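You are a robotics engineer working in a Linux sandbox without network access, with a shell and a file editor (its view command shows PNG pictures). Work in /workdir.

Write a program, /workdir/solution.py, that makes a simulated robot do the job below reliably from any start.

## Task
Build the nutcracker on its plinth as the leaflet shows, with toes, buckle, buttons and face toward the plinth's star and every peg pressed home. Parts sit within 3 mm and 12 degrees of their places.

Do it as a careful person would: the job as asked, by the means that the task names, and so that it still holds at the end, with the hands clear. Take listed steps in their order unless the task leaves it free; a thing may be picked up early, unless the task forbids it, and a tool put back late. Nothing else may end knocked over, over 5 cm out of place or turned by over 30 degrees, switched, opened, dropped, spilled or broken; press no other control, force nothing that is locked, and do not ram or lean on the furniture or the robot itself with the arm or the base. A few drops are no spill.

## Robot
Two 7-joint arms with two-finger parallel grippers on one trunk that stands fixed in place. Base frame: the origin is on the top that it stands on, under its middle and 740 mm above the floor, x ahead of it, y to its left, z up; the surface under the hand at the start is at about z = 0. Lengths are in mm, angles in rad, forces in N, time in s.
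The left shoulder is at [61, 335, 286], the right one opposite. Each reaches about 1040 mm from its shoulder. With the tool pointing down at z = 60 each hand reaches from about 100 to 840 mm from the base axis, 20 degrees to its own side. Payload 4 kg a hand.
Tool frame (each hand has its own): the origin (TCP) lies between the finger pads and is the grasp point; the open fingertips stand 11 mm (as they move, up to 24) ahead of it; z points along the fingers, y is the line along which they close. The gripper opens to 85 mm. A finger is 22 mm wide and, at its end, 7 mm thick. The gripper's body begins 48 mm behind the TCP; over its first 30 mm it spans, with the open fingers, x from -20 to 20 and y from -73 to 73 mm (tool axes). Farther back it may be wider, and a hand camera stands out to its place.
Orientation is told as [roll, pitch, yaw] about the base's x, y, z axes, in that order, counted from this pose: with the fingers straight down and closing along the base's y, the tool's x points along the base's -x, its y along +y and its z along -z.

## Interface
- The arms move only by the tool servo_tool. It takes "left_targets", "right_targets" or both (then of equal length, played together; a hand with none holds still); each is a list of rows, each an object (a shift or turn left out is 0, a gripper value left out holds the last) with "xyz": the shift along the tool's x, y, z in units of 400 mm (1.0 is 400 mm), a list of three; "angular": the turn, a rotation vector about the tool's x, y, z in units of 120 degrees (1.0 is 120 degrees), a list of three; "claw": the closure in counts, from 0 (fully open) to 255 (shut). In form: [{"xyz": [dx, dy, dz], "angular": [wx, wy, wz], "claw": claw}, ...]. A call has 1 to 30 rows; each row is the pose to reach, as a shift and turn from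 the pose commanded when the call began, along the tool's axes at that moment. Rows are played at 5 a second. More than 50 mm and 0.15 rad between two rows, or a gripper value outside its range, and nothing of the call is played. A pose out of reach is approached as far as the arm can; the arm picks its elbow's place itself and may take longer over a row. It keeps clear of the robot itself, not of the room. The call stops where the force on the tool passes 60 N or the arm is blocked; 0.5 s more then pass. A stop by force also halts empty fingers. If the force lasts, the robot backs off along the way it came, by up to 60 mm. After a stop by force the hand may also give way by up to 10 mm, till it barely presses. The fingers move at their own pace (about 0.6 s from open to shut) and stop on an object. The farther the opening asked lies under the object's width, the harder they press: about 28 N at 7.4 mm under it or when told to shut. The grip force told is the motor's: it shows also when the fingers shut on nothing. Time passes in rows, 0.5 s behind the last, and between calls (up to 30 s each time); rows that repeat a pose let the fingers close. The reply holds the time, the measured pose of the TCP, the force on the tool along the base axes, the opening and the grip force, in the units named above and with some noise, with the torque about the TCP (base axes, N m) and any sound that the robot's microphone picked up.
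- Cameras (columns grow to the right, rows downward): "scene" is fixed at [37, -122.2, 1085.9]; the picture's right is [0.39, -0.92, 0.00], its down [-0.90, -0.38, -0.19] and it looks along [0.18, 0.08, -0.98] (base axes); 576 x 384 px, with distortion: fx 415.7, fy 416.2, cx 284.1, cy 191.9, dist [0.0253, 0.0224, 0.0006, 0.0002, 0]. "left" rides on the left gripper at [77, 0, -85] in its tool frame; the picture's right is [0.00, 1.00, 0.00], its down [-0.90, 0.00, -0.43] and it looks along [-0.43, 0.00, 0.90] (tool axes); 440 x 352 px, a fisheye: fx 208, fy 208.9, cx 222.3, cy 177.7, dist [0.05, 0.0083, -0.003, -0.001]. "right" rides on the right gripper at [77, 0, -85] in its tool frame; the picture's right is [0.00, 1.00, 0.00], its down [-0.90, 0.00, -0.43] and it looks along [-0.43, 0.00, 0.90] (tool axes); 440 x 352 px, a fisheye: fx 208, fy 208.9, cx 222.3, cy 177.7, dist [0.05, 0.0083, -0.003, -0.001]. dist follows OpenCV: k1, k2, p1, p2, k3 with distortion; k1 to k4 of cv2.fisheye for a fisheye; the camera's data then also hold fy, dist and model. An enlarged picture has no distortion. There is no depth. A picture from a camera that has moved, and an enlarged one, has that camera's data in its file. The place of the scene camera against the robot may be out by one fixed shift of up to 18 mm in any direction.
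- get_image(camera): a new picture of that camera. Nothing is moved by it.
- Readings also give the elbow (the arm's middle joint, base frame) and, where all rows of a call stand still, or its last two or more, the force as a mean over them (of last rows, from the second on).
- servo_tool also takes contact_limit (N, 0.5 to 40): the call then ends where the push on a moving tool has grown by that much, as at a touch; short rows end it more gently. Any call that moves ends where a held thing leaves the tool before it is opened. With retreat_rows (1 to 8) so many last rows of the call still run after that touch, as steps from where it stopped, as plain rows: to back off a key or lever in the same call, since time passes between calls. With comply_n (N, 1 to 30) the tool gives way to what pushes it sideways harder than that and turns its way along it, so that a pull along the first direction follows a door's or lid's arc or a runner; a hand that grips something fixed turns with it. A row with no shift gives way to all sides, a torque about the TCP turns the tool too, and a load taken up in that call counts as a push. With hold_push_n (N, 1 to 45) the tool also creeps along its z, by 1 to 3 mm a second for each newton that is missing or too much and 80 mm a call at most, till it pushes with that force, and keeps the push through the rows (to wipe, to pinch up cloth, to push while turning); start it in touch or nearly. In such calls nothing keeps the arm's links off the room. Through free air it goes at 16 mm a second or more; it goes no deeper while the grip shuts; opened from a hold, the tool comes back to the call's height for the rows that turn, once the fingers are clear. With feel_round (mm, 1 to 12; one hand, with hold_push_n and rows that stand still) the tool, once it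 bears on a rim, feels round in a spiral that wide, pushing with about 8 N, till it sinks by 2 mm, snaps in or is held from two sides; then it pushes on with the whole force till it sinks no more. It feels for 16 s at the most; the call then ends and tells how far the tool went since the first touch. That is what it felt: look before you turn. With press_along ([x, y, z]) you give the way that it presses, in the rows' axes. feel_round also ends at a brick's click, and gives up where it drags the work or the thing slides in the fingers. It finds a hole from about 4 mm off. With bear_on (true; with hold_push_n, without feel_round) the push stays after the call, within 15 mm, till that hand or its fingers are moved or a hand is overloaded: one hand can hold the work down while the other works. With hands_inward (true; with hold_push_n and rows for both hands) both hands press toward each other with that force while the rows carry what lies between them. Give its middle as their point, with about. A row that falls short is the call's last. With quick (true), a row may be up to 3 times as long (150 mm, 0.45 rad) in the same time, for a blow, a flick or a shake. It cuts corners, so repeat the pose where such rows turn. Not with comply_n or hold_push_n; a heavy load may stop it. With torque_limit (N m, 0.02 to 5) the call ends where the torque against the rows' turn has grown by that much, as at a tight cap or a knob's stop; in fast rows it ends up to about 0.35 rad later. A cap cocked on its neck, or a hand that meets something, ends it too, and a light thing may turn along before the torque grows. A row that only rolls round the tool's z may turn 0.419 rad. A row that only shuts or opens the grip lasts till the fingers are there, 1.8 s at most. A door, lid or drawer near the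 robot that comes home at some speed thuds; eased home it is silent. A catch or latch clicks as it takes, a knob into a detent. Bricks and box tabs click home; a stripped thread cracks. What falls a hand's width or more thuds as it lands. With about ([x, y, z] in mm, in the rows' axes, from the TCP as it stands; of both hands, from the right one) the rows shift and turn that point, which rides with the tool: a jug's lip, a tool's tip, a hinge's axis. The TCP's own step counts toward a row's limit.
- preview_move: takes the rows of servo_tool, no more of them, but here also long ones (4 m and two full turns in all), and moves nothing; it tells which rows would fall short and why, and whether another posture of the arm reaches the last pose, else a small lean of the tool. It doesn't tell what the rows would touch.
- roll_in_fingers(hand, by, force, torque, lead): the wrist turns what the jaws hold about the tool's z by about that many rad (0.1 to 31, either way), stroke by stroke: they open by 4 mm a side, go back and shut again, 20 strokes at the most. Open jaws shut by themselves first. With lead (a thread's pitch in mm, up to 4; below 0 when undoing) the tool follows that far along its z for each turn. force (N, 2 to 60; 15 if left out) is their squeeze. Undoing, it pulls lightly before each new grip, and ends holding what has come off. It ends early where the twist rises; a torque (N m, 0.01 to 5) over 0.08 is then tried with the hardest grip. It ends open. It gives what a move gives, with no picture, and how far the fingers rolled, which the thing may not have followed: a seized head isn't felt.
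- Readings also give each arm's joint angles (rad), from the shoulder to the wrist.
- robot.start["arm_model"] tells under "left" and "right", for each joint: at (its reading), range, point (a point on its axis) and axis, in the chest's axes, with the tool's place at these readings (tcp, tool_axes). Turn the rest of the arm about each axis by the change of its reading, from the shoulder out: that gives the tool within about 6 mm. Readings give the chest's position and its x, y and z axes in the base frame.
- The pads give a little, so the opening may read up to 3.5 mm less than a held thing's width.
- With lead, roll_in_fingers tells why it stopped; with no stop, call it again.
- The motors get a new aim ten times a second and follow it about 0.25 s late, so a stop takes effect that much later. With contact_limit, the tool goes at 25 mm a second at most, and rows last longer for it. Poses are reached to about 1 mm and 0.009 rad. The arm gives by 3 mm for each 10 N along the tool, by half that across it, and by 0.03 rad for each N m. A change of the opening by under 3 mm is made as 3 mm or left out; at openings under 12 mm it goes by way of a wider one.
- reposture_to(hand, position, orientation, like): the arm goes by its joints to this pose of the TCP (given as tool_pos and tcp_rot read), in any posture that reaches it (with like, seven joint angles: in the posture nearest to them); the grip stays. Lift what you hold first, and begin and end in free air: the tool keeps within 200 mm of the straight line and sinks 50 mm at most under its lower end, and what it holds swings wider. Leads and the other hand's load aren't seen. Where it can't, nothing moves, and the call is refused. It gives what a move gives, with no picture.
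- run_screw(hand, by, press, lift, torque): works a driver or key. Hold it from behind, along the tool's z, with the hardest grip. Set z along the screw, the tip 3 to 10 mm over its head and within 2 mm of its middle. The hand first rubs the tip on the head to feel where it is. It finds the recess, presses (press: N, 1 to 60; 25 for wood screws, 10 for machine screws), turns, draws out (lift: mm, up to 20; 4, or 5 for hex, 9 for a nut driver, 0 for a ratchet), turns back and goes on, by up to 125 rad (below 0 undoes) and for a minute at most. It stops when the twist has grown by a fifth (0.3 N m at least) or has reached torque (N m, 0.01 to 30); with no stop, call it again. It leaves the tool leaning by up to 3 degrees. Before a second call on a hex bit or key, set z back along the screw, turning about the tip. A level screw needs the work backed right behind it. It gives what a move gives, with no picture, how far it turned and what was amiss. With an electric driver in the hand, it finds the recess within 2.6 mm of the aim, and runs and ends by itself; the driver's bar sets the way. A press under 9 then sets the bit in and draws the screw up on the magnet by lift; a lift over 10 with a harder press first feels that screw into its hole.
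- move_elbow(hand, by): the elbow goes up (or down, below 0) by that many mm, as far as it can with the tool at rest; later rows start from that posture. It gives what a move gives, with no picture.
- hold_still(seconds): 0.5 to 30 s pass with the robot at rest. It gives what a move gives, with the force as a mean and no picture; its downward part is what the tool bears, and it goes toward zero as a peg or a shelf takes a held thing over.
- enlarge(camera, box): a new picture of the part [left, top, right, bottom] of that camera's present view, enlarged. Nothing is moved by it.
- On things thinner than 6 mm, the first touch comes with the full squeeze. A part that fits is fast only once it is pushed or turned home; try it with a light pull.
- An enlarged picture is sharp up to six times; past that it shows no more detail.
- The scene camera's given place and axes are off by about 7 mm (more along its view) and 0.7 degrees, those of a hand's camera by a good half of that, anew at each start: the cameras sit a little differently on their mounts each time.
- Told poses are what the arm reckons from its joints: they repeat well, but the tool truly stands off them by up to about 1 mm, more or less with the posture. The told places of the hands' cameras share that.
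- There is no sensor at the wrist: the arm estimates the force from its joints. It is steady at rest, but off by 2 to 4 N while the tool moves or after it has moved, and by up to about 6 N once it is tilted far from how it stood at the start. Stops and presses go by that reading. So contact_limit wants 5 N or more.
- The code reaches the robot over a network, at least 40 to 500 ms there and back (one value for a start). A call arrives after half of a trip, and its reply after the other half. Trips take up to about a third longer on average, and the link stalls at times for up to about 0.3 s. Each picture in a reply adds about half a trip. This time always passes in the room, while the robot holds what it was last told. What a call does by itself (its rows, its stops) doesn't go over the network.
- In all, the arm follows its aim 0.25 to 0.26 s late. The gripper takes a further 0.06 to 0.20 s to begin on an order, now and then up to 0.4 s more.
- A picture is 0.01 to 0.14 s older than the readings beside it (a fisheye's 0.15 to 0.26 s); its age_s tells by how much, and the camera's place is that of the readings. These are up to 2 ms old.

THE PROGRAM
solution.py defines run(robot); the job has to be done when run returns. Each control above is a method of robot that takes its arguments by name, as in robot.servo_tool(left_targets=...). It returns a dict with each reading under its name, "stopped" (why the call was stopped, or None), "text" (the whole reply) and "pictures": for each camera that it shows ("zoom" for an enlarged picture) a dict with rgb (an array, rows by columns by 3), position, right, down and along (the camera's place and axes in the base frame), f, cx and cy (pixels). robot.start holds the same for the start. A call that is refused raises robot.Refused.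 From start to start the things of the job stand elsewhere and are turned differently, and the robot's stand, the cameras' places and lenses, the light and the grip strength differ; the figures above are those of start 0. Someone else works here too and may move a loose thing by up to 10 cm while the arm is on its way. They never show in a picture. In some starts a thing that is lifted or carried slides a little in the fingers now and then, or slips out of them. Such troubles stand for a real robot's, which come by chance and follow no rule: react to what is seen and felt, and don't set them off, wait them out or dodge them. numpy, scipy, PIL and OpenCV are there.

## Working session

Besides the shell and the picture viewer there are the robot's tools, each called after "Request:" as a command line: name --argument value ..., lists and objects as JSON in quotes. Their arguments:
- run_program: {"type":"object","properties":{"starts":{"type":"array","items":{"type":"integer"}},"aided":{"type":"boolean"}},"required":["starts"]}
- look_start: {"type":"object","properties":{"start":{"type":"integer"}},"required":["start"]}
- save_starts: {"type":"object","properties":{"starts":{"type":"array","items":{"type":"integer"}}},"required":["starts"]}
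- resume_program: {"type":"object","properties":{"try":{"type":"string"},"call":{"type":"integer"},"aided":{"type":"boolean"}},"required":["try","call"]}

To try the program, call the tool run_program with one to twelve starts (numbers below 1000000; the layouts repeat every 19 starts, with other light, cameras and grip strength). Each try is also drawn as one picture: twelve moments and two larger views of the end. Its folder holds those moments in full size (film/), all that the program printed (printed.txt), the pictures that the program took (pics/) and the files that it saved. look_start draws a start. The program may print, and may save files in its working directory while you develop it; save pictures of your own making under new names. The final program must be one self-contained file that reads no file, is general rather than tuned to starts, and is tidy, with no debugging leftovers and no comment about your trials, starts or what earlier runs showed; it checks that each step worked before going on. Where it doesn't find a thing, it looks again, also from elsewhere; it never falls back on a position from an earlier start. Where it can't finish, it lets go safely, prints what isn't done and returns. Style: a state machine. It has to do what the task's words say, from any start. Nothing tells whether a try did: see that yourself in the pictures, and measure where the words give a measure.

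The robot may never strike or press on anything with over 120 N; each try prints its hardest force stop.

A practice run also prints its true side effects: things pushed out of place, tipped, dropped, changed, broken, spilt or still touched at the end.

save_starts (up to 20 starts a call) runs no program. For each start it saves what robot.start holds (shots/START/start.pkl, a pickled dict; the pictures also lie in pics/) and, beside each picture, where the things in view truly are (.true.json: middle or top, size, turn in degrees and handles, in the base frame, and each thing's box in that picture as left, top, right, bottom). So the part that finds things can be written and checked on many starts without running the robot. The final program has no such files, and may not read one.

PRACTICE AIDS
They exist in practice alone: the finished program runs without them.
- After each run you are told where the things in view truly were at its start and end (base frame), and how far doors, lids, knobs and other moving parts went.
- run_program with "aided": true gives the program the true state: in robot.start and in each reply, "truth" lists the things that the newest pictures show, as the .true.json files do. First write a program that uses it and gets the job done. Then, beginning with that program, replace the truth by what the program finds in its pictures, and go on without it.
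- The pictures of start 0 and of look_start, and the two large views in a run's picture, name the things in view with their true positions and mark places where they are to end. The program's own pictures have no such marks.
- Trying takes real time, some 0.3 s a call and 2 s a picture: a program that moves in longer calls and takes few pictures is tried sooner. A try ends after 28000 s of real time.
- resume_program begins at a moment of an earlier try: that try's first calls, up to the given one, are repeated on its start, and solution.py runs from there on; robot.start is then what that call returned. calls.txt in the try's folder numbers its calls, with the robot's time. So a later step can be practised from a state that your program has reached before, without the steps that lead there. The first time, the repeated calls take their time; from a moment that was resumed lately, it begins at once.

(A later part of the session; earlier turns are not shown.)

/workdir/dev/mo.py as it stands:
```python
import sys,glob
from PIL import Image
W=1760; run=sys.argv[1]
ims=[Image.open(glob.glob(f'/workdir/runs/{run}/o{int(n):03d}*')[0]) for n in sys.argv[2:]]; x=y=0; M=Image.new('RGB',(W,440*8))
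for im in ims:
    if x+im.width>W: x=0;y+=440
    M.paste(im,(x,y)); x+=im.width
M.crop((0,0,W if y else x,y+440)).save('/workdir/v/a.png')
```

Request:
run_program --starts '[4,5,6,7,8,9]'

```text
start 4: the program ran to its end; ended at 1364 s after 811 calls; force stops 0; side effects: none; picture: runs/017_start4/film.png
truly, at the start (base frame, mm): plinth middle [386.0, 37.0, 12.0], turned 68.0 degrees; belted waist middle [366.0, 357.0, 28.0], turned 127.0 degrees; bent arm middle [422.0, -141.0, 54.0], turned -90.0 degrees; straight arm middle [435.0, -209.0, 49.0], turned -90.0 degrees; long staff middle [435.0, -315.0, 96.0], turned -90.0 degrees; booted leg middle [172.0, 188.0, 10.0], turned -143.0 degrees; booted leg middle [212.0, 322.0, 10.0], turned -97.0 degrees; buttoned coat middle [506.0, 210.0, 27.0], turned 86.0 degrees; bearded head middle [346.0, 537.0, 17.0], turned 2.0 degrees; tall hat middle [235.0, -112.0, 20.0], turned -92.0 degrees; hat plume middle [315.0, -290.0, 24.0], turned -90.0 degrees; toy drum middle [127.0, -246.0, 18.0], turned -31.0 degrees; nutcracker leaflet middle [625.0, 65.0, 133.0], turned -90.0 degrees; body board middle [375.0, 350.0, 8.0], turned -90.0 degrees; head board middle [375.0, -220.0, 37.0], turned -90.0 degrees
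truly, at the end (base frame, mm): plinth middle [386.0, 37.0, 12.0], turned 68.0 degrees; belted waist middle [375.0, 41.0, 99.0], turned 68.0 degrees; bent arm middle [376.0, 6.0, 141.0], turned 68.0 degrees; straight arm middle [387.0, 71.0, 136.0], turned 68.0 degrees; long staff middle [385.0, -6.0, 105.0], turned -106.0 degrees; booted leg middle [385.0, 51.0, 55.0], turned 69.0 degrees; booted leg middle [375.0, 27.0, 55.0], turned 69.0 degrees; buttoned coat middle [375.0, 41.0, 131.0], turned 68.0 degrees; bearded head middle [375.0, 41.0, 175.0], turned 68.0 degrees; tall hat middle [375.0, 41.0, 216.0], turned 65.0 degrees; hat plume middle [375.0, 41.0, 251.0], turned 53.0 degrees; toy drum middle [423.0, 70.0, 32.0], turned -25.0 degrees; body board middle [375.0, 350.0, 8.0], turned -90.0 degrees
first leg: it has moved
The nutcracker is built.

start 5: the program ran to its end; ended at 1346 s after 811 calls; force stops 0; side effects: none; picture: runs/017_start5/film.png
truly, at the start (base frame, mm): plinth middle [235.0, 97.0, 12.0], turned 56.0 degrees; belted waist middle [216.0, 285.0, 28.0], turned 29.0 degrees; bent arm middle [372.0, -141.0, 54.0], turned -90.0 degrees; straight arm middle [385.0, -209.0, 49.0], turned -90.0 degrees; long staff middle [385.0, -315.0, 96.0], turned -90.0 degrees; booted leg middle [184.0, 350.0, 10.0], turned -167.0 degrees; booted leg middle [260.0, 385.0, 46.0], turned -90.0 degrees; buttoned coat middle [375.0, 281.0, 34.0], turned -90.0 degrees; bearded head middle [475.0, 463.0, 17.0], turned -83.0 degrees; tall hat middle [165.0, -82.0, 20.0], turned -4.0 degrees; hat plume middle [177.0, -240.0, 8.0], turned 19.0 degrees; toy drum middle [265.0, -210.0, 23.0], turned -90.0 degrees; nutcracker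 leaflet middle [577.0, 75.0, 133.0], turned -91.0 degrees; body board middle [325.0, 350.0, 8.0], turned -90.0 degrees; head board middle [325.0, -220.0, 37.0], turned -90.0 degrees
truly, at the end (base frame, mm): plinth middle [235.0, 97.0, 12.0], turned 56.0 degrees; belted waist middle [226.0, 103.0, 99.0], turned 57.0 degrees; bent arm middle [219.0, 69.0, 141.0], turned 57.0 degrees; straight arm middle [243.0, 131.0, 136.0], turned 57.0 degrees; long staff middle [385.0, -315.0, 96.0], turned -90.0 degrees; booted leg middle [237.0, 111.0, 55.0], turned 54.0 degrees; booted leg middle [223.0, 89.0, 55.0], turned 55.0 degrees; buttoned coat middle [226.0, 104.0, 131.0], turned 57.0 degrees; bearded head middle [377.0, 22.0, 17.0], turned -120.0 degrees; tall hat middle [165.0, -82.0, 20.0], turned -4.0 degrees; hat plume middle [177.0, -240.0, 8.0], turned 19.0 degrees; toy drum middle [278.0, 121.0, 32.0], turned -123.0 degrees; body board middle [325.0, 350.0, 8.0], turned -90.0 degrees
waist: no clear way
waist: no clear way
head: it does not show in the hand
head: it does not show in the hand
head: it does not show in the hand
head: it does not show in the hand
head: it does not show in the hand
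head: it does not show in the hand
head: it does not show in the hand
head: it does not show in the hand
head: it does not show in the hand
head: it does not show in the hand
head: it does not show in the hand
head: it does not show in the hand
head: it does not show in the hand
head: it does not show in the hand
Not done: head, hat, plume, staff

start 6: the program ran to its end; ended at 1687 s after 942 calls; force stops 0; side effects: none; picture: runs/017_start6/film.png
truly, at the start (base frame, mm): plinth middle [328.0, -62.0, 12.0], turned 28.0 degrees; belted waist middle [277.0, 163.0, 28.0], turned -139.0 degrees; bent arm middle [397.0, -290.0, 54.0], turned -89.0 degrees; straight arm middle [411.0, -357.0, 49.0], turned -89.0 degrees; long staff middle [412.0, -463.0, 96.0], turned -89.0 degrees; booted leg middle [216.0, 338.0, 10.0], turned -9.0 degrees; booted leg middle [264.0, 234.0, 46.0], turned -91.0 degrees; buttoned coat middle [377.0, 128.0, 34.0], turned -91.0 degrees; bearded head middle [531.0, 325.0, 25.0], turned -119.0 degrees; tall hat middle [160.0, -322.0, 20.0], turned -168.0 degrees; hat plume middle [188.0, -422.0, 8.0], turned -31.0 degrees; toy drum middle [53.0, -451.0, 18.0], turned -63.0 degrees; nutcracker leaflet middle [575.0, -85.0, 133.0], turned -90.0 degrees; head board middle [351.0, -369.0, 37.0], turned -89.0 degrees; body board middle [329.0, 197.0, 8.0], turned -91.0 degrees
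truly, at the end (base frame, mm): plinth middle [328.0, -62.0, 12.0], turned 28.0 degrees; belted waist middle [323.0, -51.0, 99.0], turned 28.0 degrees; bent arm middle [301.0, -78.0, 141.0], turned 28.0 degrees; straight arm middle [351.0, -36.0, 136.0], turned 28.0 degrees; long staff middle [300.0, -94.0, 105.0], turned -65.0 degrees; booted leg middle [313.0, -62.0, 55.0], turned 19.0 degrees; booted leg middle [336.0, -50.0, 55.0], turned 25.0 degrees; buttoned coat middle [323.0, -51.0, 131.0], turned 28.0 degrees; bearded head middle [323.0, -51.0, 175.0], turned 28.0 degrees; tall hat middle [323.0, -51.0, 216.0], turned -45.0 degrees; hat plume middle [323.0, -51.0, 251.0], turned -173.0 degrees; toy drum middle [377.0, -61.0, 32.0], turned 42.0 degrees; head board middle [351.0, -369.0, 37.0], turned -89.0 degrees; body board middle [329.0, 197.0, 8.0], turned -91.0 degrees
first leg: reposture_to was refused: it found no way there; nothing moved
straight arm: it does not stand in its seat
staff: it has moved
The nutcracker is built.

start 7: the program ran to its end; ended at 1699 s after 852 calls; force stops 0; side effects: none; picture: runs/017_start7/film.png
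truly, at the start (base frame, mm): plinth middle [369.0, -91.0, 12.0], turned 71.0 degrees; belted waist middle [270.0, 135.0, 28.0], turned -90.0 degrees; bent arm middle [372.0, -291.0, 54.0], turned -90.0 degrees; straight arm middle [385.0, -358.0, 49.0], turned -90.0 degrees; long staff middle [386.0, -465.0, 96.0], turned -90.0 degrees; booted leg middle [138.0, 87.0, 10.0], turned -145.0 degrees; booted leg middle [259.0, 235.0, 46.0], turned -90.0 degrees; buttoned coat middle [375.0, 131.0, 34.0], turned -90.0 degrees; bearded head middle [510.0, 288.0, 17.0], turned -65.0 degrees; tall hat middle [157.0, -333.0, 20.0], turned -177.0 degrees; hat plume middle [180.0, -382.0, 8.0], turned -137.0 degrees; toy drum middle [265.0, -360.0, 23.0], turned -90.0 degrees; nutcracker leaflet middle [569.0, -68.0, 133.0], turned -86.0 degrees; head board middle [325.0, -370.0, 37.0], turned -90.0 degrees; body board middle [325.0, 200.0, 8.0], turned -90.0 degrees
truly, at the end (base frame, mm): plinth middle [369.0, -91.0, 12.0], turned 71.0 degrees; belted waist middle [358.0, -87.0, 99.0], turned 71.0 degrees; bent arm middle [360.0, -122.0, 141.0], turned 71.0 degrees; straight arm middle [368.0, -57.0, 136.0], turned 71.0 degrees; long staff middle [370.0, -134.0, 105.0], turned -65.0 degrees; booted leg middle [367.0, -77.0, 55.0], turned 67.0 degrees; booted leg middle [359.0, -101.0, 55.0], turned 70.0 degrees; buttoned coat middle [358.0, -87.0, 131.0], turned 71.0 degrees; bearded head middle [358.0, -87.0, 175.0], turned 70.0 degrees; tall hat middle [358.0, -88.0, 216.0], turned 163.0 degrees; hat plume middle [358.0, -88.0, 251.0], turned -30.0 degrees; toy drum middle [404.0, -56.0, 32.0], turned -31.0 degrees; head board middle [328.0, -375.0, 37.0],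 turned -91.0 degrees; body board middle [325.0, 200.0, 8.0], turned -90.0 degrees
first leg: the hand met something
plume: reposture_to was refused: it found no way there; nothing moved
staff: it has moved
The nutcracker is built.

start 8: the program ran to its end; ended at 1811 s after 1059 calls; force stops 0; side effects: none; picture: runs/017_start8/film.png
truly, at the start (base frame, mm): plinth middle [310.0, -78.0, 12.0], turned -29.0 degrees; belted waist middle [200.0, 216.0, 23.0], turned 57.0 degrees; bent arm middle [372.0, -241.0, 54.0], turned -90.0 degrees; straight arm middle [385.0, -308.0, 49.0], turned -90.0 degrees; long staff middle [386.0, -415.0, 96.0], turned -90.0 degrees; booted leg middle [197.0, 332.0, 10.0], turned 12.0 degrees; booted leg middle [259.0, 285.0, 46.0], turned -90.0 degrees; buttoned coat middle [375.0, 181.0, 34.0], turned -90.0 degrees; bearded head middle [375.0, 330.0, 30.0], turned -90.0 degrees; tall hat middle [142.0, -211.0, 20.0], turned -62.0 degrees; hat plume middle [198.0, -343.0, 7.0], turned 62.0 degrees; toy drum middle [182.0, -417.0, 15.0], turned -87.0 degrees; nutcracker leaflet middle [575.0, 12.0, 133.0], turned -92.0 degrees; head board middle [325.0, -320.0, 37.0], turned -90.0 degrees; body board middle [325.0, 250.0, 8.0], turned -90.0 degrees
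truly, at the end (base frame, mm): plinth middle [310.0, -78.0, 12.0], turned -29.0 degrees; belted waist middle [316.0, -68.0, 99.0], turned -29.0 degrees; bent arm middle [282.0, -64.0, 141.0], turned -29.0 degrees; straight arm middle [345.0, -84.0, 136.0], turned -29.0 degrees; long staff middle [268.0, -73.0, 105.0], turned -128.0 degrees; booted leg middle [302.0, -66.0, 55.0], turned -29.0 degrees; booted leg middle [325.0, -79.0, 55.0], turned -27.0 degrees; buttoned coat middle [317.0, -68.0, 131.0], turned -29.0 degrees; bearded head middle [317.0, -68.0, 175.0], turned -30.0 degrees; tall hat middle [317.0, -68.0, 216.0], turned 66.0 degrees; hat plume middle [317.0, -68.0, 251.0], turned 68.0 degrees; toy drum middle [338.0, -119.0, 32.0], turned 116.0 degrees; head board middle [325.0, -320.0, 37.0], turned -90.0 degrees; body board middle [325.0, 250.0, 8.0], turned -90.0 degrees
first leg: no grasp suits
drum: it has moved
drum: the hand fell short
The nutcracker is built.

start 9: the program ran to its end; ended at 1190 s after 765 calls; force stops 0; side effects: none; picture: runs/017_start9/film.png
truly, at the start (base frame, mm): plinth middle [402.0, -2.0, 12.0], turned 178.0 degrees; belted waist middle [297.0, 411.0, 28.0], turned 126.0 degrees; bent arm middle [438.0, -164.0, 54.0], turned -90.0 degrees; straight arm middle [452.0, -231.0, 49.0], turned -90.0 degrees; long staff middle [453.0, -337.0, 96.0], turned -90.0 degrees; booted leg middle [217.0, 220.0, 10.0], turned 162.0 degrees; booted leg middle [205.0, 299.0, 12.0], turned -89.0 degrees; buttoned coat middle [446.0, 158.0, 20.0], turned 161.0 degrees; bearded head middle [479.0, 534.0, 17.0], turned 75.0 degrees; tall hat middle [229.0, -104.0, 20.0], turned 109.0 degrees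; hat plume middle [232.0, -307.0, 8.0], turned -35.0 degrees; toy drum middle [185.0, -223.0, 18.0], turned 65.0 degrees; nutcracker leaflet middle [632.0, 79.0, 133.0], turned -90.0 degrees; body board middle [385.0, 350.0, 8.0], turned -90.0 degrees; head board middle [392.0, -242.0, 37.0], turned -90.0 degrees
truly, at the end (base frame, mm): plinth middle [402.0, -3.0, 12.0], turned 178.0 degrees; belted waist middle [402.0, -15.0, 99.0], turned 178.0 degrees; bent arm middle [435.0, -3.0, 141.0], turned 178.0 degrees; straight arm middle [369.0, -14.0, 136.0], turned 178.0 degrees; long staff middle [442.0, 10.0, 105.0], turned -102.0 degrees; booted leg middle [389.0, -9.0, 55.0], turned 177.0 degrees; booted leg middle [415.0, -10.0, 55.0], turned 179.0 degrees; buttoned coat middle [402.0, -15.0, 131.0], turned 178.0 degrees; bearded head middle [402.0, -16.0, 175.0], turned 178.0 degrees; tall hat middle [401.0, -16.0, 216.0], turned 87.0 degrees; hat plume middle [401.0, -16.0, 251.0], turned 85.0 degrees; toy drum middle [359.0, 21.0, 32.0], turned 104.0 degrees; body board middle [385.0, 350.0, 8.0], turned -90.0 degrees
head: reposture_to was refused: it found no way there; nothing moved
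head: it does not show in the hand
staff: it has moved
The nutcracker is built.
```

```bash
cd /workdir/dev; cat plans0.txt; ls ../runs/017_start5 | grep -v -e '^d[0-9]' -e '^o[0-9]' -e '^state'; sed -n '/^LOCATE head/,$p' ../runs/017_start5/log.txt | cut -c1-170 | head -42; sed -n '/^LOCATE waist/,/^ALIGN/p' ../runs/017_start5/log.txt | cut -c1-170
```

```text
0 l5(60/30) l3(15/15) r2(15/15) l2(15/15) l1(0/0) r4(15/15) r4(15/15) l7(11/11)>r5(32/60) l5(1/90) r16(27/27)>r7(3/90) r2(15/15) 47s
1 l6(45/45) l2(15/15) r2(15/15) l3(15/15) l2(0/0) r4(0/0) r4(15/15) l7(15/15)>r4(45/45) r4(59/30) l9(3/90) r2(15/15) 26s
2 FREE13w40 l4(30/30) r4(30/30) l6(30/30) l2(15/15) r5(15/15) r4(0/0) l7(15/105) l5(1/90) FREE11w30 r2(15/15) 23s
3 l2(15/15) l3(15/15) r3(45/45) l3(15/15) l2(0/0) r4(0/0) r4(15/15) l4(0/90) r4(44/45) FREE7w33 r2(0/0) 30s
4 r11(0/0)>l6(15/75) l12(38/47)T>l5(60/30) l4(15/15) l2(15/15) l2(0/0) r4(15/15) r4(0/0) l7(49/45) l4(1/90) r4(15/15) r2(0/0) 37s
5 r15(30/30)>l5(15/75) l4(30/30) r3(30/30) l5(30/30) l2(30/30) r5(15/15) r4(0/0) l4(0/90) l4(14/75) l9(3/90) r2(0/0) 36s
6 r15(30/30)>r6(45/45) l3(30/30) r4(45/45) r3(0/0) l2(15/15) r3(15/15) r3(15/15) l7(15/15)>r5(45/45) r4(59/30) FREE9w35 r2(15/15) 34s
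7 r10(0/0)>l5(45/45) r3(15/15) r3(15/15) r3(0/0) l2(15/15) r4(15/15) r4(0/0) r6(45/45) r4(59/30) r18(27/27)>r8(3/90) r2(15/15) 27s
8 l14(33/33)>l5(26/75) r3(15/15) r9(30/30)>r4(45/45) r3(0/0) l2(15/15) r4(15/15) r3(0/0) l2(15/15) l5(1/90) FREE10w20 r2(0/0) 34s
9 l6(60/30) l12(30/30)>l6(60/30) r3(45/45) l3(15/15) l5(60/30) r4(0/0) r4(15/15) l4(15/75) r4(14/75) l9(3/90) r2(0/0) 16s
10 l12(33/21)T>r5(60/30) l2(15/15) r3(45/45) l3(15/15) l1(0/0) r4(15/15) r4(15/15) r8(60/30) r5(29/60) r13(12/105) r2(15/15) 19s
11 r12(0/0)>l6(60/30) l2(15/15) r3(45/45) l2(15/15) l1(0/0) r4(15/15) r4(15/15) l8(18/18)>l3(60/30) r3(15/15) l14(63/30) r2(0/0) 25s
12 l15(20/20)>l4(30/60) l3(15/15) r2(15/15) l3(54/45) l1(15/15) r4(15/15) r3(0/0) l7(15/15)>l3(60/30) r4(44/45) FREE9w24 r2(0/0) 29s
13 l6(45/45) l2(15/15) r3(45/45) l3(0/0) l2(0/0) r4(0/0) r4(15/15) l4(15/75) r5(20/90) r10(12/105) r2(0/0) 18s
14 l9(19/19)>l5(26/75) l2(15/15) r9(30/30)>l4(30/60) l2(15/15) l1(0/0) r4(0/0) r4(0/0) l4(20/90) r4(29/60) FREE9w23 r2(0/0) 28s
15 l10(20/20)>l9(19/19)>l9(19/19)>l9(19/19)>LOOP l3(15/15) r3(45/45) l3(15/15) r5(30/60) r3(0/0) r3(15/15) l2(15/15) r2(15/15) FREE11w34 r2(0/0) 47s
16 l6(56/45) l8(60/30) l3(15/15) l3(15/15) l1(0/0) r4(0/0) l4(15/15) l1(0/0) l6(24/75) r4(15/15) l3(15/15) 23s
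17 NONE l3(30/30) r3(45/45) l3(15/15) l2(15/15) r4(15/15) r4(0/0) l2(15/15) r5(44/45) l19(18/18)>l7(3/90) r2(0/0) 27s
18 l2(30/30) l14(30/30)>l7(60/30) r7(48/45) l4(15/15) l6(19/19)>l6(19/19)>l6(19/19)>l3(61/30) r4(15/15) r4(0/0) l5(24/105) l6(1/90) FREE9w32 r2(15/15) 47s
calls.txt
film
film.png
log.txt
pics
printed.txt
solution.py
stock85.pkl
LOCATE head #593 t=1096 real=1228
   pin o060 4855.0 [473.  462.3  17.5] tilt 89 first 0.64/2.5 best[0] 0.64/2.5
PICK head #601 t=1113 real=1242
   plan l c=3.8 g=1.7 w=35+13.0 as=0 at=[17.3  0.5 41.9] lean 14/75 (0, 12, 160)
    #602 l lim=None claw=115 w=46.0 F=[-2.7 -1.  -2.2] off=  
   follow o061 first 0.73/2.8 moved [0.1 0.9]
    #609 l lim=None claw=255 w=34.0 F=[-1.   0.6  2.1] off=  
INSPECT head #611 t=1134 real=1264
   follow o062 first 0.68/2.5 best[1] 0.68/2.5 moved [0.4 0.8]
CARRY head #613 t=1136 real=1265
   plan l c=1.7 g=0.0 w=35+None as=0 at=[17.2 -0.2 41.7] lean -1/75 (0, 12, 160)
ALIGN head #618 t=1150 real=1284
   gauge o063 off [-0.  -0.9 35.9] 0.8 fig [ 0.  -0.4  0.5] first 0.52/-0.3 best[0] 0.52/-0.3 moved [1.1 0.6]
   gauge o064 None fig [0. 0. 0.] first 0.49/-0.6 best[0] 0.49/-0.6 moved None
RECOVER head #626 t=1156 real=1305 it does not show in the hand
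CHOOSE head #627 t=1158 real=1309
INSPECT head #627 t=1158 real=1309
   follow o065 first 0.45/-0.6 best[0] 0.45/-0.6 moved None
CARRY head #629 t=1159 real=1314
   plan l c=1.6 g=0.0 w=35+None as=0 at=[17.6 -0.2 41.8] lean -1/76 (0, 12, 160)
ALIGN head #631 t=1162 real=1321
   gauge o066 off [-0.1  0.1 37.2] 0.1 fig [-0.1 -0.2 -0.1] first 0.52/-0.3 best[0] 0.52/-0.3 moved [0.9 0.3]
   gauge o067 None fig [0. 0. 0.] first 0.48/-0.6 best[0] 0.48/-0.6 moved None
RECOVER head #639 t=1168 real=1343 it does not show in the hand
CHOOSE head #640 t=1170 real=1348
INSPECT head #640 t=1170 real=1348
   follow o068 first 0.45/-0.6 best[0] 0.45/-0.6 moved None
CARRY head #642 t=1171 real=1352
   plan l c=1.6 g=0.0 w=35+None as=0 at=[17.6 -0.1 41.7] lean -1/76 (0, 12, 160)
ALIGN head #644 t=1174 real=1359
   gauge o069 off [ 0.   0.1 37. ] 0.2 fig [0.5 0.3 0.2] first 0.53/-0.3 best[2] 0.54/-0.3 moved [1.  0.3]
   gauge o070 None fig [0. 0. 0.] first 0.49/-0.6 best[1] 0.49/-0.6 moved None
RECOVER head #652 t=1180 real=1379 it does not show in the hand
CHOOSE head #653 t=1182 real=1383
INSPECT head #653 t=1182 real=1383
   follow o071 first 0.43/-0.8 best[0] 0.43/-0.8 moved None
CARRY head #655 t=1183 real=1388
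   plan l c=1.6 g=0.0 w=35+None as=0 at=[17.8 -0.2 41.7] lean -1/76 (0, 12, 160)
ALIGN head #657 t=1186 real=1395
   gauge o072 off [-0.   0.1 36.9] 0.2 fig [-0.4 -0.6 -0.1] first 0.52/-0.3 best[1] 0.52/-0.3 moved [0.7 0.2]
   gauge o073 None fig [0. 0. 0.] first 0.47/-0.6 best[1] 0.48/-0.6 moved None
RECOVER head #665 t=1192 real=1416 it does not show in the hand
LOCATE waist #319 t=586 real=624
   pin o026 313.0 [215.9 284.6  28.6] tilt 0 first 0.64/2.8 best[0] 0.64/2.8
   pin o027 600.0 [215.7 284.7  28.5] tilt 0 first 0.66/2.8 best[0] 0.66/2.8
   pin o028 1214.0 [215.7 284.8  28.5] tilt 0 first 0.65/2.8 best[0] 0.65/2.8
PICK waist #339 t=635 real=667
   plan l c=4.3 g=2.5 w=58+13.0 as=0 at=[-0.  -1.6 38.7] lean 30/30 (0, 12, 86)
    #340 l lim=None claw=45 w=70.0 F=[-2.1  1.6 -2.7] off=  
   follow o029 first 0.64/2.8 best[0] 0.64/2.8 moved [0.3 0.1]
    #346 l lim=None claw=255 w=58.0 F=[-0.2  1.1 -0.1] off=  
INSPECT waist #348 t=657 real=690
   follow o030 first 0.65/2.7 best[2] 0.65/2.7 moved [0.5 0.1]
CARRY waist #350 t=658 real=692
   plan l c=0.4 g=0.0 w=59+None as=0 at=[ 0.1 -1.3 38.6] lean -1/30 (0, 12, 86)
ALIGN waist #351 t=662 real=696
```

```bash
cd /workdir/dev; python3 mo.py 017_start5 63 64 65 ; grep -B6 -A3 "no clear way" ../runs/017_start5/log.txt | cut -c1-170; cat p1c_tones.py; sed -n '/^class View/,$p' p2_view.py; cat p2b_fit.py
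```

```text
CARRY waist #370 t=699 real=746
   plan l c=1.7 g=0.0 w=59+None as=0 at=[ -1.2 -31.   45.9] lean -1/55 (0, 12, 86)
ALIGN waist #375 t=716 real=765
   gauge o034 off [  1.2 -13.6  48.1] 25.5 fig [ 0.1 -0.2  0.1] first 0.27/0.3 best[1] 0.60/0.9 moved [21.6 25.4]
CARRY waist #379 t=718 real=770
   plan l c=0.4 g=0.0 w=59+None as=0 at=[-0.  -1.5 38.7] lean -1/30 (0, 12, 86)
RECOVER waist #383 t=730 real=785 no clear way
CHOOSE waist #383 t=730 real=785
INSPECT waist #383 t=730 real=785
   follow o035 first 0.63/0.9 best[1] 0.64/0.9 moved [0.1 0.2]
--
CARRY waist #392 t=745 real=804
   plan l c=1.7 g=0.0 w=59+None as=0 at=[ -1.4 -31.2  46. ] lean -1/55 (0, 12, 86)
ALIGN waist #397 t=761 real=823
   gauge o037 off [  1.1 -13.8  48.7] 25.6 fig [-0.  -0.1  0. ] first 0.26/0.3 best[2] 0.60/0.9 moved [21.8 25.4]
CARRY waist #401 t=764 real=828
   plan l c=0.4 g=0.0 w=59+None as=0 at=[ 0.  -1.5 38.7] lean -1/30 (0, 12, 86)
RECOVER waist #406 t=778 real=846 no clear way
CHOOSE waist #406 t=778 real=846
INSPECT waist #406 t=778 real=846
   follow o038 first 0.64/0.9 best[1] 0.64/0.9 moved [0.1 0.1]


# ---------------------------------------------------------------- colours

# How each paint looks in light and shade, as Gaussians over (warmth, greenness, brightness):
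# paint, weight, mean and the lower triangle of the covariance's Cholesky factor.
TONES = (
    ("table", 0.84, (-0.114, 0.017, 5.103), (0.021, 0.001, 0.009, -0.050, -0.023, 0.174)),
    ("table", 0.09, (-0.040, 0.026, 4.851), (0.042, 0.002, 0.010, -0.058, -0.016, 0.232)),
    ("table", 0.07, (-0.085, 0.033, 4.601), (0.033, -0.001, 0.016, 0.011, -0.118, 0.193)),
    ("wood", 0.86, (0.425, 0.045, 5.155), (0.068, 0.011, 0.012, -0.098, -0.026, 0.157)),
    ("wood", 0.12, (0.596, 0.090, 4.726), (0.090, 0.018, 0.016, -0.086, -0.047, 0.202)),
    ("green", 0.79, (-0.356, 0.615, 4.259), (0.123, -0.038, 0.055, 0.001, -0.044, 0.172)),
    ("green", 0.21, (-0.198, 0.294, 4.551), (0.149, -0.099, 0.110, 0.309, -0.207, 0.236)),
    ("red", 0.40, (1.228, -0.598, 4.283), (0.350, -0.139, 0.091, -0.269, 0.026, 0.221)),
    ("red", 0.31, (1.587, -0.358, 4.243), (0.154, -0.039, 0.072, -0.065, 0.032, 0.184)),
    ("red", 0.29, (1.501, -0.155, 3.927), (0.188, -0.018, 0.097, -0.143, -0.019, 0.207)),
    ("blue", 0.67, (-0.863, -0.154, 4.014), (0.241, -0.061, 0.098, 0.032, 0.044, 0.282)),
    ("blue", 0.33, (-0.040, -0.196, 4.176), (0.380, 0.133, 0.132, 0.118, 0.237, 0.256)),
    ("gold", 0.79, (1.477, 0.480, 4.549), (0.160, 0.042, 0.046, -0.087, -0.040, 0.197)),
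    ("gold", 0.13, (0.436, 0.100, 5.262), (0.186, 0.025, 0.041, -0.038, -0.029, 0.164)),
    ("gold", 0.08, (1.029, 0.308, 4.661), (0.171, 0.045, 0.060, -0.087, -0.095, 0.320)),
    ("white", 0.80, (0.055, -0.008, 5.340), (0.037, 0.001, 0.010, -0.058, -0.016, 0.168)),
    ("white", 0.14, (0.199, 0.006, 4.884), (0.077, 0.011, 0.013, -0.157, -0.033, 0.202)),
    ("white", 0.06, (-0.024, 0.015, 5.211), (0.038, -0.006, 0.013, -0.123, 0.012, 0.178)),
    ("black", 0.81, (0.042, -0.056, 3.863), (0.164, -0.017, 0.052, 0.017, -0.020, 0.279)),
    ("black", 0.19, (0.698, 0.097, 3.779), (0.192, 0.059, 0.049, 0.059, 0.043, 0.206)),
    ("skin", 0.92, (0.506, -0.036, 5.136), (0.072, 0.003, 0.017, -0.068, -0.032, 0.177)),
    ("skin", 0.08, (0.653, 0.002, 4.713), (0.084, 0.009, 0.021, -0.039, -0.008, 0.173)),
)
class View:
    """A pinhole picture, the pose of the camera that took it, and the robot's parts that hide things in it."""

    def __init__(self, picture, pose, hiders):
        self.rgb, self.pose, self.hiders = picture["rgb"], pose, hiders
        self.f, self.middle = picture["f"], np.array([picture["cx"], picture["cy"]])
        self.size = np.array(self.rgb.shape[1::-1])
        self.smooth = cv2.GaussianBlur(self.rgb.astype(np.float32), (0, 0), 0.8)
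        self.chances, self.doubt = None, 1.0

    def bare_tones(self, scene):
        """Tones from where table or wood should show."""
        pixels = pixel_grid(self.size, 10)
        paint = self.cast(scene + self.hiders, pixels.reshape(-1, 2))[1]
        return tones_of(sample(self.smooth, pixels)).reshape(-1, 3)[paint <= PAINT["wood"]]

    def develop(self, scene, usual):
        """Takes the colour cast out and tells the paints apart, at half size."""
        halved = sample(self.smooth, pixel_grid(self.size, 2))
        self.chances = paint_chances(tones_of(halved) - colour_cast(self.bare_tones(scene), usual))
        return self

    def chance_at(self, pixels, paints):
        column, row = np.moveaxis(np.clip((pixels + 0.5) // 2, 0, self.size // 2 - 1).astype(int), -1, 0)
        return self.chances[row, column, paints]

    def evidence(self, scene):
        """At half size: the log odds of each paint against what the scene puts there, and the scene's depth."""
        pixels, small = pixel_grid(self.size, 4), self.chances.shape[1::-1]
        depth, paint = (cv2.resize(a.reshape(pixels.shape[:2]).astype(np.float32), small, interpolation=cv2.INTER_NEAREST)
                        for a in self.cast(scene + self.hiders, pixels.reshape(-1, 2))[:2])
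        expected, around = np.zeros(paint.shape, np.float32), np.ones((3, 3), np.uint8)
        for k in np.unique(paint).astype(int):
            chance = self.chances[..., k] if k < PAINT["hand"] else np.maximum(self.chances[..., PAINT["white"]], 0.3)
            expected = np.maximum(expected, chance * cv2.dilate(np.uint8(paint == k), around))
        depth = np.minimum(depth, cv2.erode(np.where(paint == PAINT["hand"], depth, np.inf), around, iterations=2))
        return np.log((self.chances + 0.05) / (expected[..., None] + 0.05)), depth

    @property
    def eye(self):
        return self.pose[:3, 3]

    def project(self, points):
        local = (points - self.eye) @ self.pose[:3, :3]
        return local[..., :2] * (self.f / np.maximum(local[..., 2:], 1.0)) + self.middle

    def rays(self, pixels):
        flat = (pixels - self.middle) / self.f
        return unit(np.concatenate([flat, np.ones_like(flat[..., :1])], -1)) @ self.pose[:3, :3].T

    def inside(self, pixels, margin=0):
        return np.all((pixels >= margin) & (pixels <= self.size - 1 - margin), -1)

    def cast(self, bodies, pixels):
        """Distance, paint, normal and body number of what is seen at these pixels."""
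        rays, count = self.rays(pixels), len(pixels)
        depth, paint = np.full(count, np.inf), np.full(count, NOTHING)
        normal, owner = np.zeros((count, 3)), np.full(count, -1)
        for number, body in enumerate(bodies):
            to, rot = body.centre - self.eye, body.pose[:3, :3]
            near = np.nonzero(to @ to - (rays @ to) ** 2 < body.shape.radius ** 2)[0]
            if len(near):
                d, p, n = body.shape.cast((self.eye - body.pose[:3, 3]) @ rot, rays[near] @ rot)
                first = d < depth[near]
                near = near[first]
                depth[near], paint[near], normal[near], owner[near] = d[first], p[first], n[first] @ rot.T, number
        return depth, paint, normal, owner


class Body:
    """A shape at a pose."""

    def __init__(self, shape, pose):
        self.shape, self.pose = shape, pose

    @property
    def centre(self):
        return carry(self.pose, self.shape.centre)


def visible_edges(view, body, others, step=1.2):
    """Points on the edges of a body that show in a view, in the body's frame, with
    their normals in the picture, the paints on both sides and the length each stands for."""
    shape = body.shape
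    eye = carry(inverse(body.pose), view.eye)
    facing = np.einsum("ekd,ed->ek", shape.edge_normals, eye - shape.edges[:, 0]) > 0
    edges = shape.edges[(facing[:, 0] != facing[:, 1]) | (facing[:, 0] & shape.sharp)]
    scale = view.f / np.linalg.norm(body.centre - view.eye)
    ends = view.project(carry(body.pose, edges.reshape(-1, 3))).reshape(-1, 2, 2)
    length = np.minimum(np.linalg.norm(ends[:, 1] - ends[:, 0], axis=1), 1500)
    step = max(step * scale, 3.0)
    run = np.concatenate([[0], np.cumsum(length)])
    marks = np.arange(step / 2, run[-1], step)
    which = np.searchsorted(run, marks) - 1
    share = ((marks - run[which]) / length[which])[:, None]
    points = edges[which, 0] * (1 - share) + edges[which, 1] * share
    normals = unit(ends[which, 1] - ends[which, 0])[:, ::-1] * [1, -1]
    world = carry(body.pose, points)
    pixels, far = view.project(world), np.linalg.norm(world - view.eye, axis=1)
    keep = np.nonzero(view.inside(pixels, 4) & ((world - view.eye) @ view.pose[:3, 2] > 20))[0]
    keep = keep[view.cast([body], pixels[keep])[0] > far[keep] - 0.25]
    points, normals, pixels, far = points[keep], normals[keep], pixels[keep], far[keep]
    aside = normals * max(0.3 * scale, 0.8)
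    bodies = [body] + others + view.hiders
    (d0, p0, n0, o0), (d1, p1, n1, o1) = view.cast(bodies, pixels - aside), view.cast(bodies, pixels + aside)
    hidden = ((o0 > 0) & (d0 < far - 2.5)) | ((o1 > 0) & (d1 < far - 2.5))
    for side in (-1, 1):
        hidden |= view.cast(view.hiders, pixels + side * normals * 1.5 * scale)[0] < far + 3
    with np.errstate(invalid="ignore"):
        differs = (p0 != p1) | (np.sum(n0 * n1, 1) < 0.6) | (np.abs(d0 - d1) > 6)
    keep = ~hidden & differs & ((o0 == 0) | (o1 == 0))
    return points[keep], normals[keep], np.stack([p0, p1], 1)[keep], step / scale


def find_edges(view, pixels, normals, paints, reach):
    """Along each edge point's normal, the three offsets that look most like its edge, and how much."""
    steps = np.arange(-reach - 2, reach + 3.0)
    line = pixels[:, None] + normals[:, None] * steps[:, None]
    along = (normals[:, ::-1] * [1, -1])[:, None]
    before, middle, after = (sample(view.smooth, line + along * k) for k in (-1.5, 0, 1.5))
    colour = (before + middle + after) / 3
    across = np.linalg.norm(colour[:, 2:] - colour[:, :-2], axis=2) / 2
    lengthwise = np.linalg.norm(after - before, axis=2)[:, 1:-1] / 3
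    level = np.linalg.norm(colour[:, 1:-1], axis=2) + 40
    trust = across ** 2 / (across ** 2 + (0.025 * level) ** 2) * (across > 1.5 * lengthwise)
    known = paints < PAINT["hand"]
    change = 0
    for side, sign in enumerate((-1, 1)):
        here, there = (view.chance_at(line[:, 1:-1] + way * 3.5 * normals[:, None],
                                      np.minimum(paints[:, side, None], PAINT["hand"])) for way in (sign, -sign))
        change = change + (here - there) * (known[:, side] / np.maximum(known.sum(1), 1))[:, None]
    trust *= np.clip(0.25 + 1.3 * change, 0.02, 1)
    left, mid, right = across[:, :-2], across[:, 1:-1], across[:, 2:]
    weight = ((mid > left) & (mid >= right)) * trust[:, 1:-1]
    offset = steps[2:-2] + np.clip(0.5 * (left - right) / np.minimum(left - 2 * mid + right, -1e-9), -0.5, 0.5)
    best = np.argsort(-weight, 1)[:, :3]
    return np.take_along_axis(offset, best, 1), np.take_along_axis(weight, best, 1)


def fit(views, bodies, slack, fixed=(), reaches=(4, 2, 1, 0.6), view_slack=(0.3, 0.08), mount_slack=None):
    """Moves the bodies till their edges lie on those in the views.

    slack gives for each body how far it may be off (six values, mm and degrees, base axes). Each
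    camera may be off by view_slack times its doubt, and all together, as on their mount, by mount_slack.
    Returns, for each body, the share of its edges found and its covariance, then the mount's twist."""
    in_radians = np.array([1, 1, 1] + [np.pi / 180] * 3)
    cameras = [np.repeat(view_slack, 3) * view.doubt for view in views] + [np.repeat(mount_slack or (1e-4, 1e-4), 3)]
    spread = (np.array([*slack, *cameras]) * in_radians).ravel()
    total, mount = np.zeros(len(spread)), slice(-6, None)
    for reach in reaches:
        batches = []
        for (v, view), (b, body) in itertools.product(enumerate(views), enumerate(bodies)):
            others = [o for o in bodies if o is not body] + list(fixed)
            points, normals, paints, length = visible_edges(view, body, others, max(1.0, body.shape.radius / 45))
            if len(points):
                scale = view.f / np.linalg.norm(body.centre - view.eye)
                pixels = view.project(carry(body.pose, points))
                offsets, weights = find_edges(view, pixels, normals, paints, int(np.ceil(reach * scale)) + 1)
                batches.append((v, b, points, normals, np.sum(pixels * normals, 1)[:, None] + offsets, weights, scale))
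        for sharpness in (0.7, 0.5, 0.35, 0.35):
            hessian, pull = np.diag(spread ** -2.0), -total / spread ** 2
            found = np.zeros((len(bodies), len(views), 2))
            for v, b, points, normals, goals, weights, scale in batches:
                view, body = views[v], bodies[b]
                world = carry(body.pose, points)
                local = (world - view.eye) @ view.pose[:3, :3]
                flat = local[:, :2] / local[:, 2:]
                misses = goals - np.sum((flat * view.f + view.middle) * normals, 1)[:, None]
                width = max(reach * sharpness * scale, 0.7)
                belief = weights * np.exp(-0.5 * (misses / width) ** 2)
                weight = belief.sum(1) / (belief.sum(1) + 0.15) * np.minimum(weights.max(1) * 1.5, 1)
                miss = np.sum(belief * misses, 1) / (belief.sum(1) + 1e-12)
                slope = np.c_[normals, -np.sum(normals * flat, 1)] * (view.f / local[:, 2:])
                outward = slope @ view.pose[:3, :3].T
                of_camera = -np.c_[slope, np.cross(local, slope)]
                jacobian = np.c_[outward, np.cross(world - body.centre, outward), of_camera, of_camera]
                index = np.r_[6 * b:6 * b + 6, 6 * (len(bodies) + v):6 * (len(bodies) + v) + 6, -6:0]
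                weighted = jacobian.T * (weight / (2.0 * width) ** 2)
                hessian[np.ix_(index, index)] += weighted @ jacobian
                pull[index] += weighted @ miss
                found[b, v] = np.minimum(belief.max(1) * 2.5, 1).sum(), len(points)
            change = np.linalg.solve(hessian, pull)
            total += change
            twists = change.reshape(-1, 6)
            for body, twist in zip(bodies, twists):
                body.pose = nudged(body.pose, twist, body.centre)
            for view, twist in zip(views, twists[len(bodies):-1] + twists[-1]):
                view.pose = view.pose @ pose_of(twist[:3], turn(twist[3:]))
    return found, np.linalg.inv(hessian), total[mount]
```

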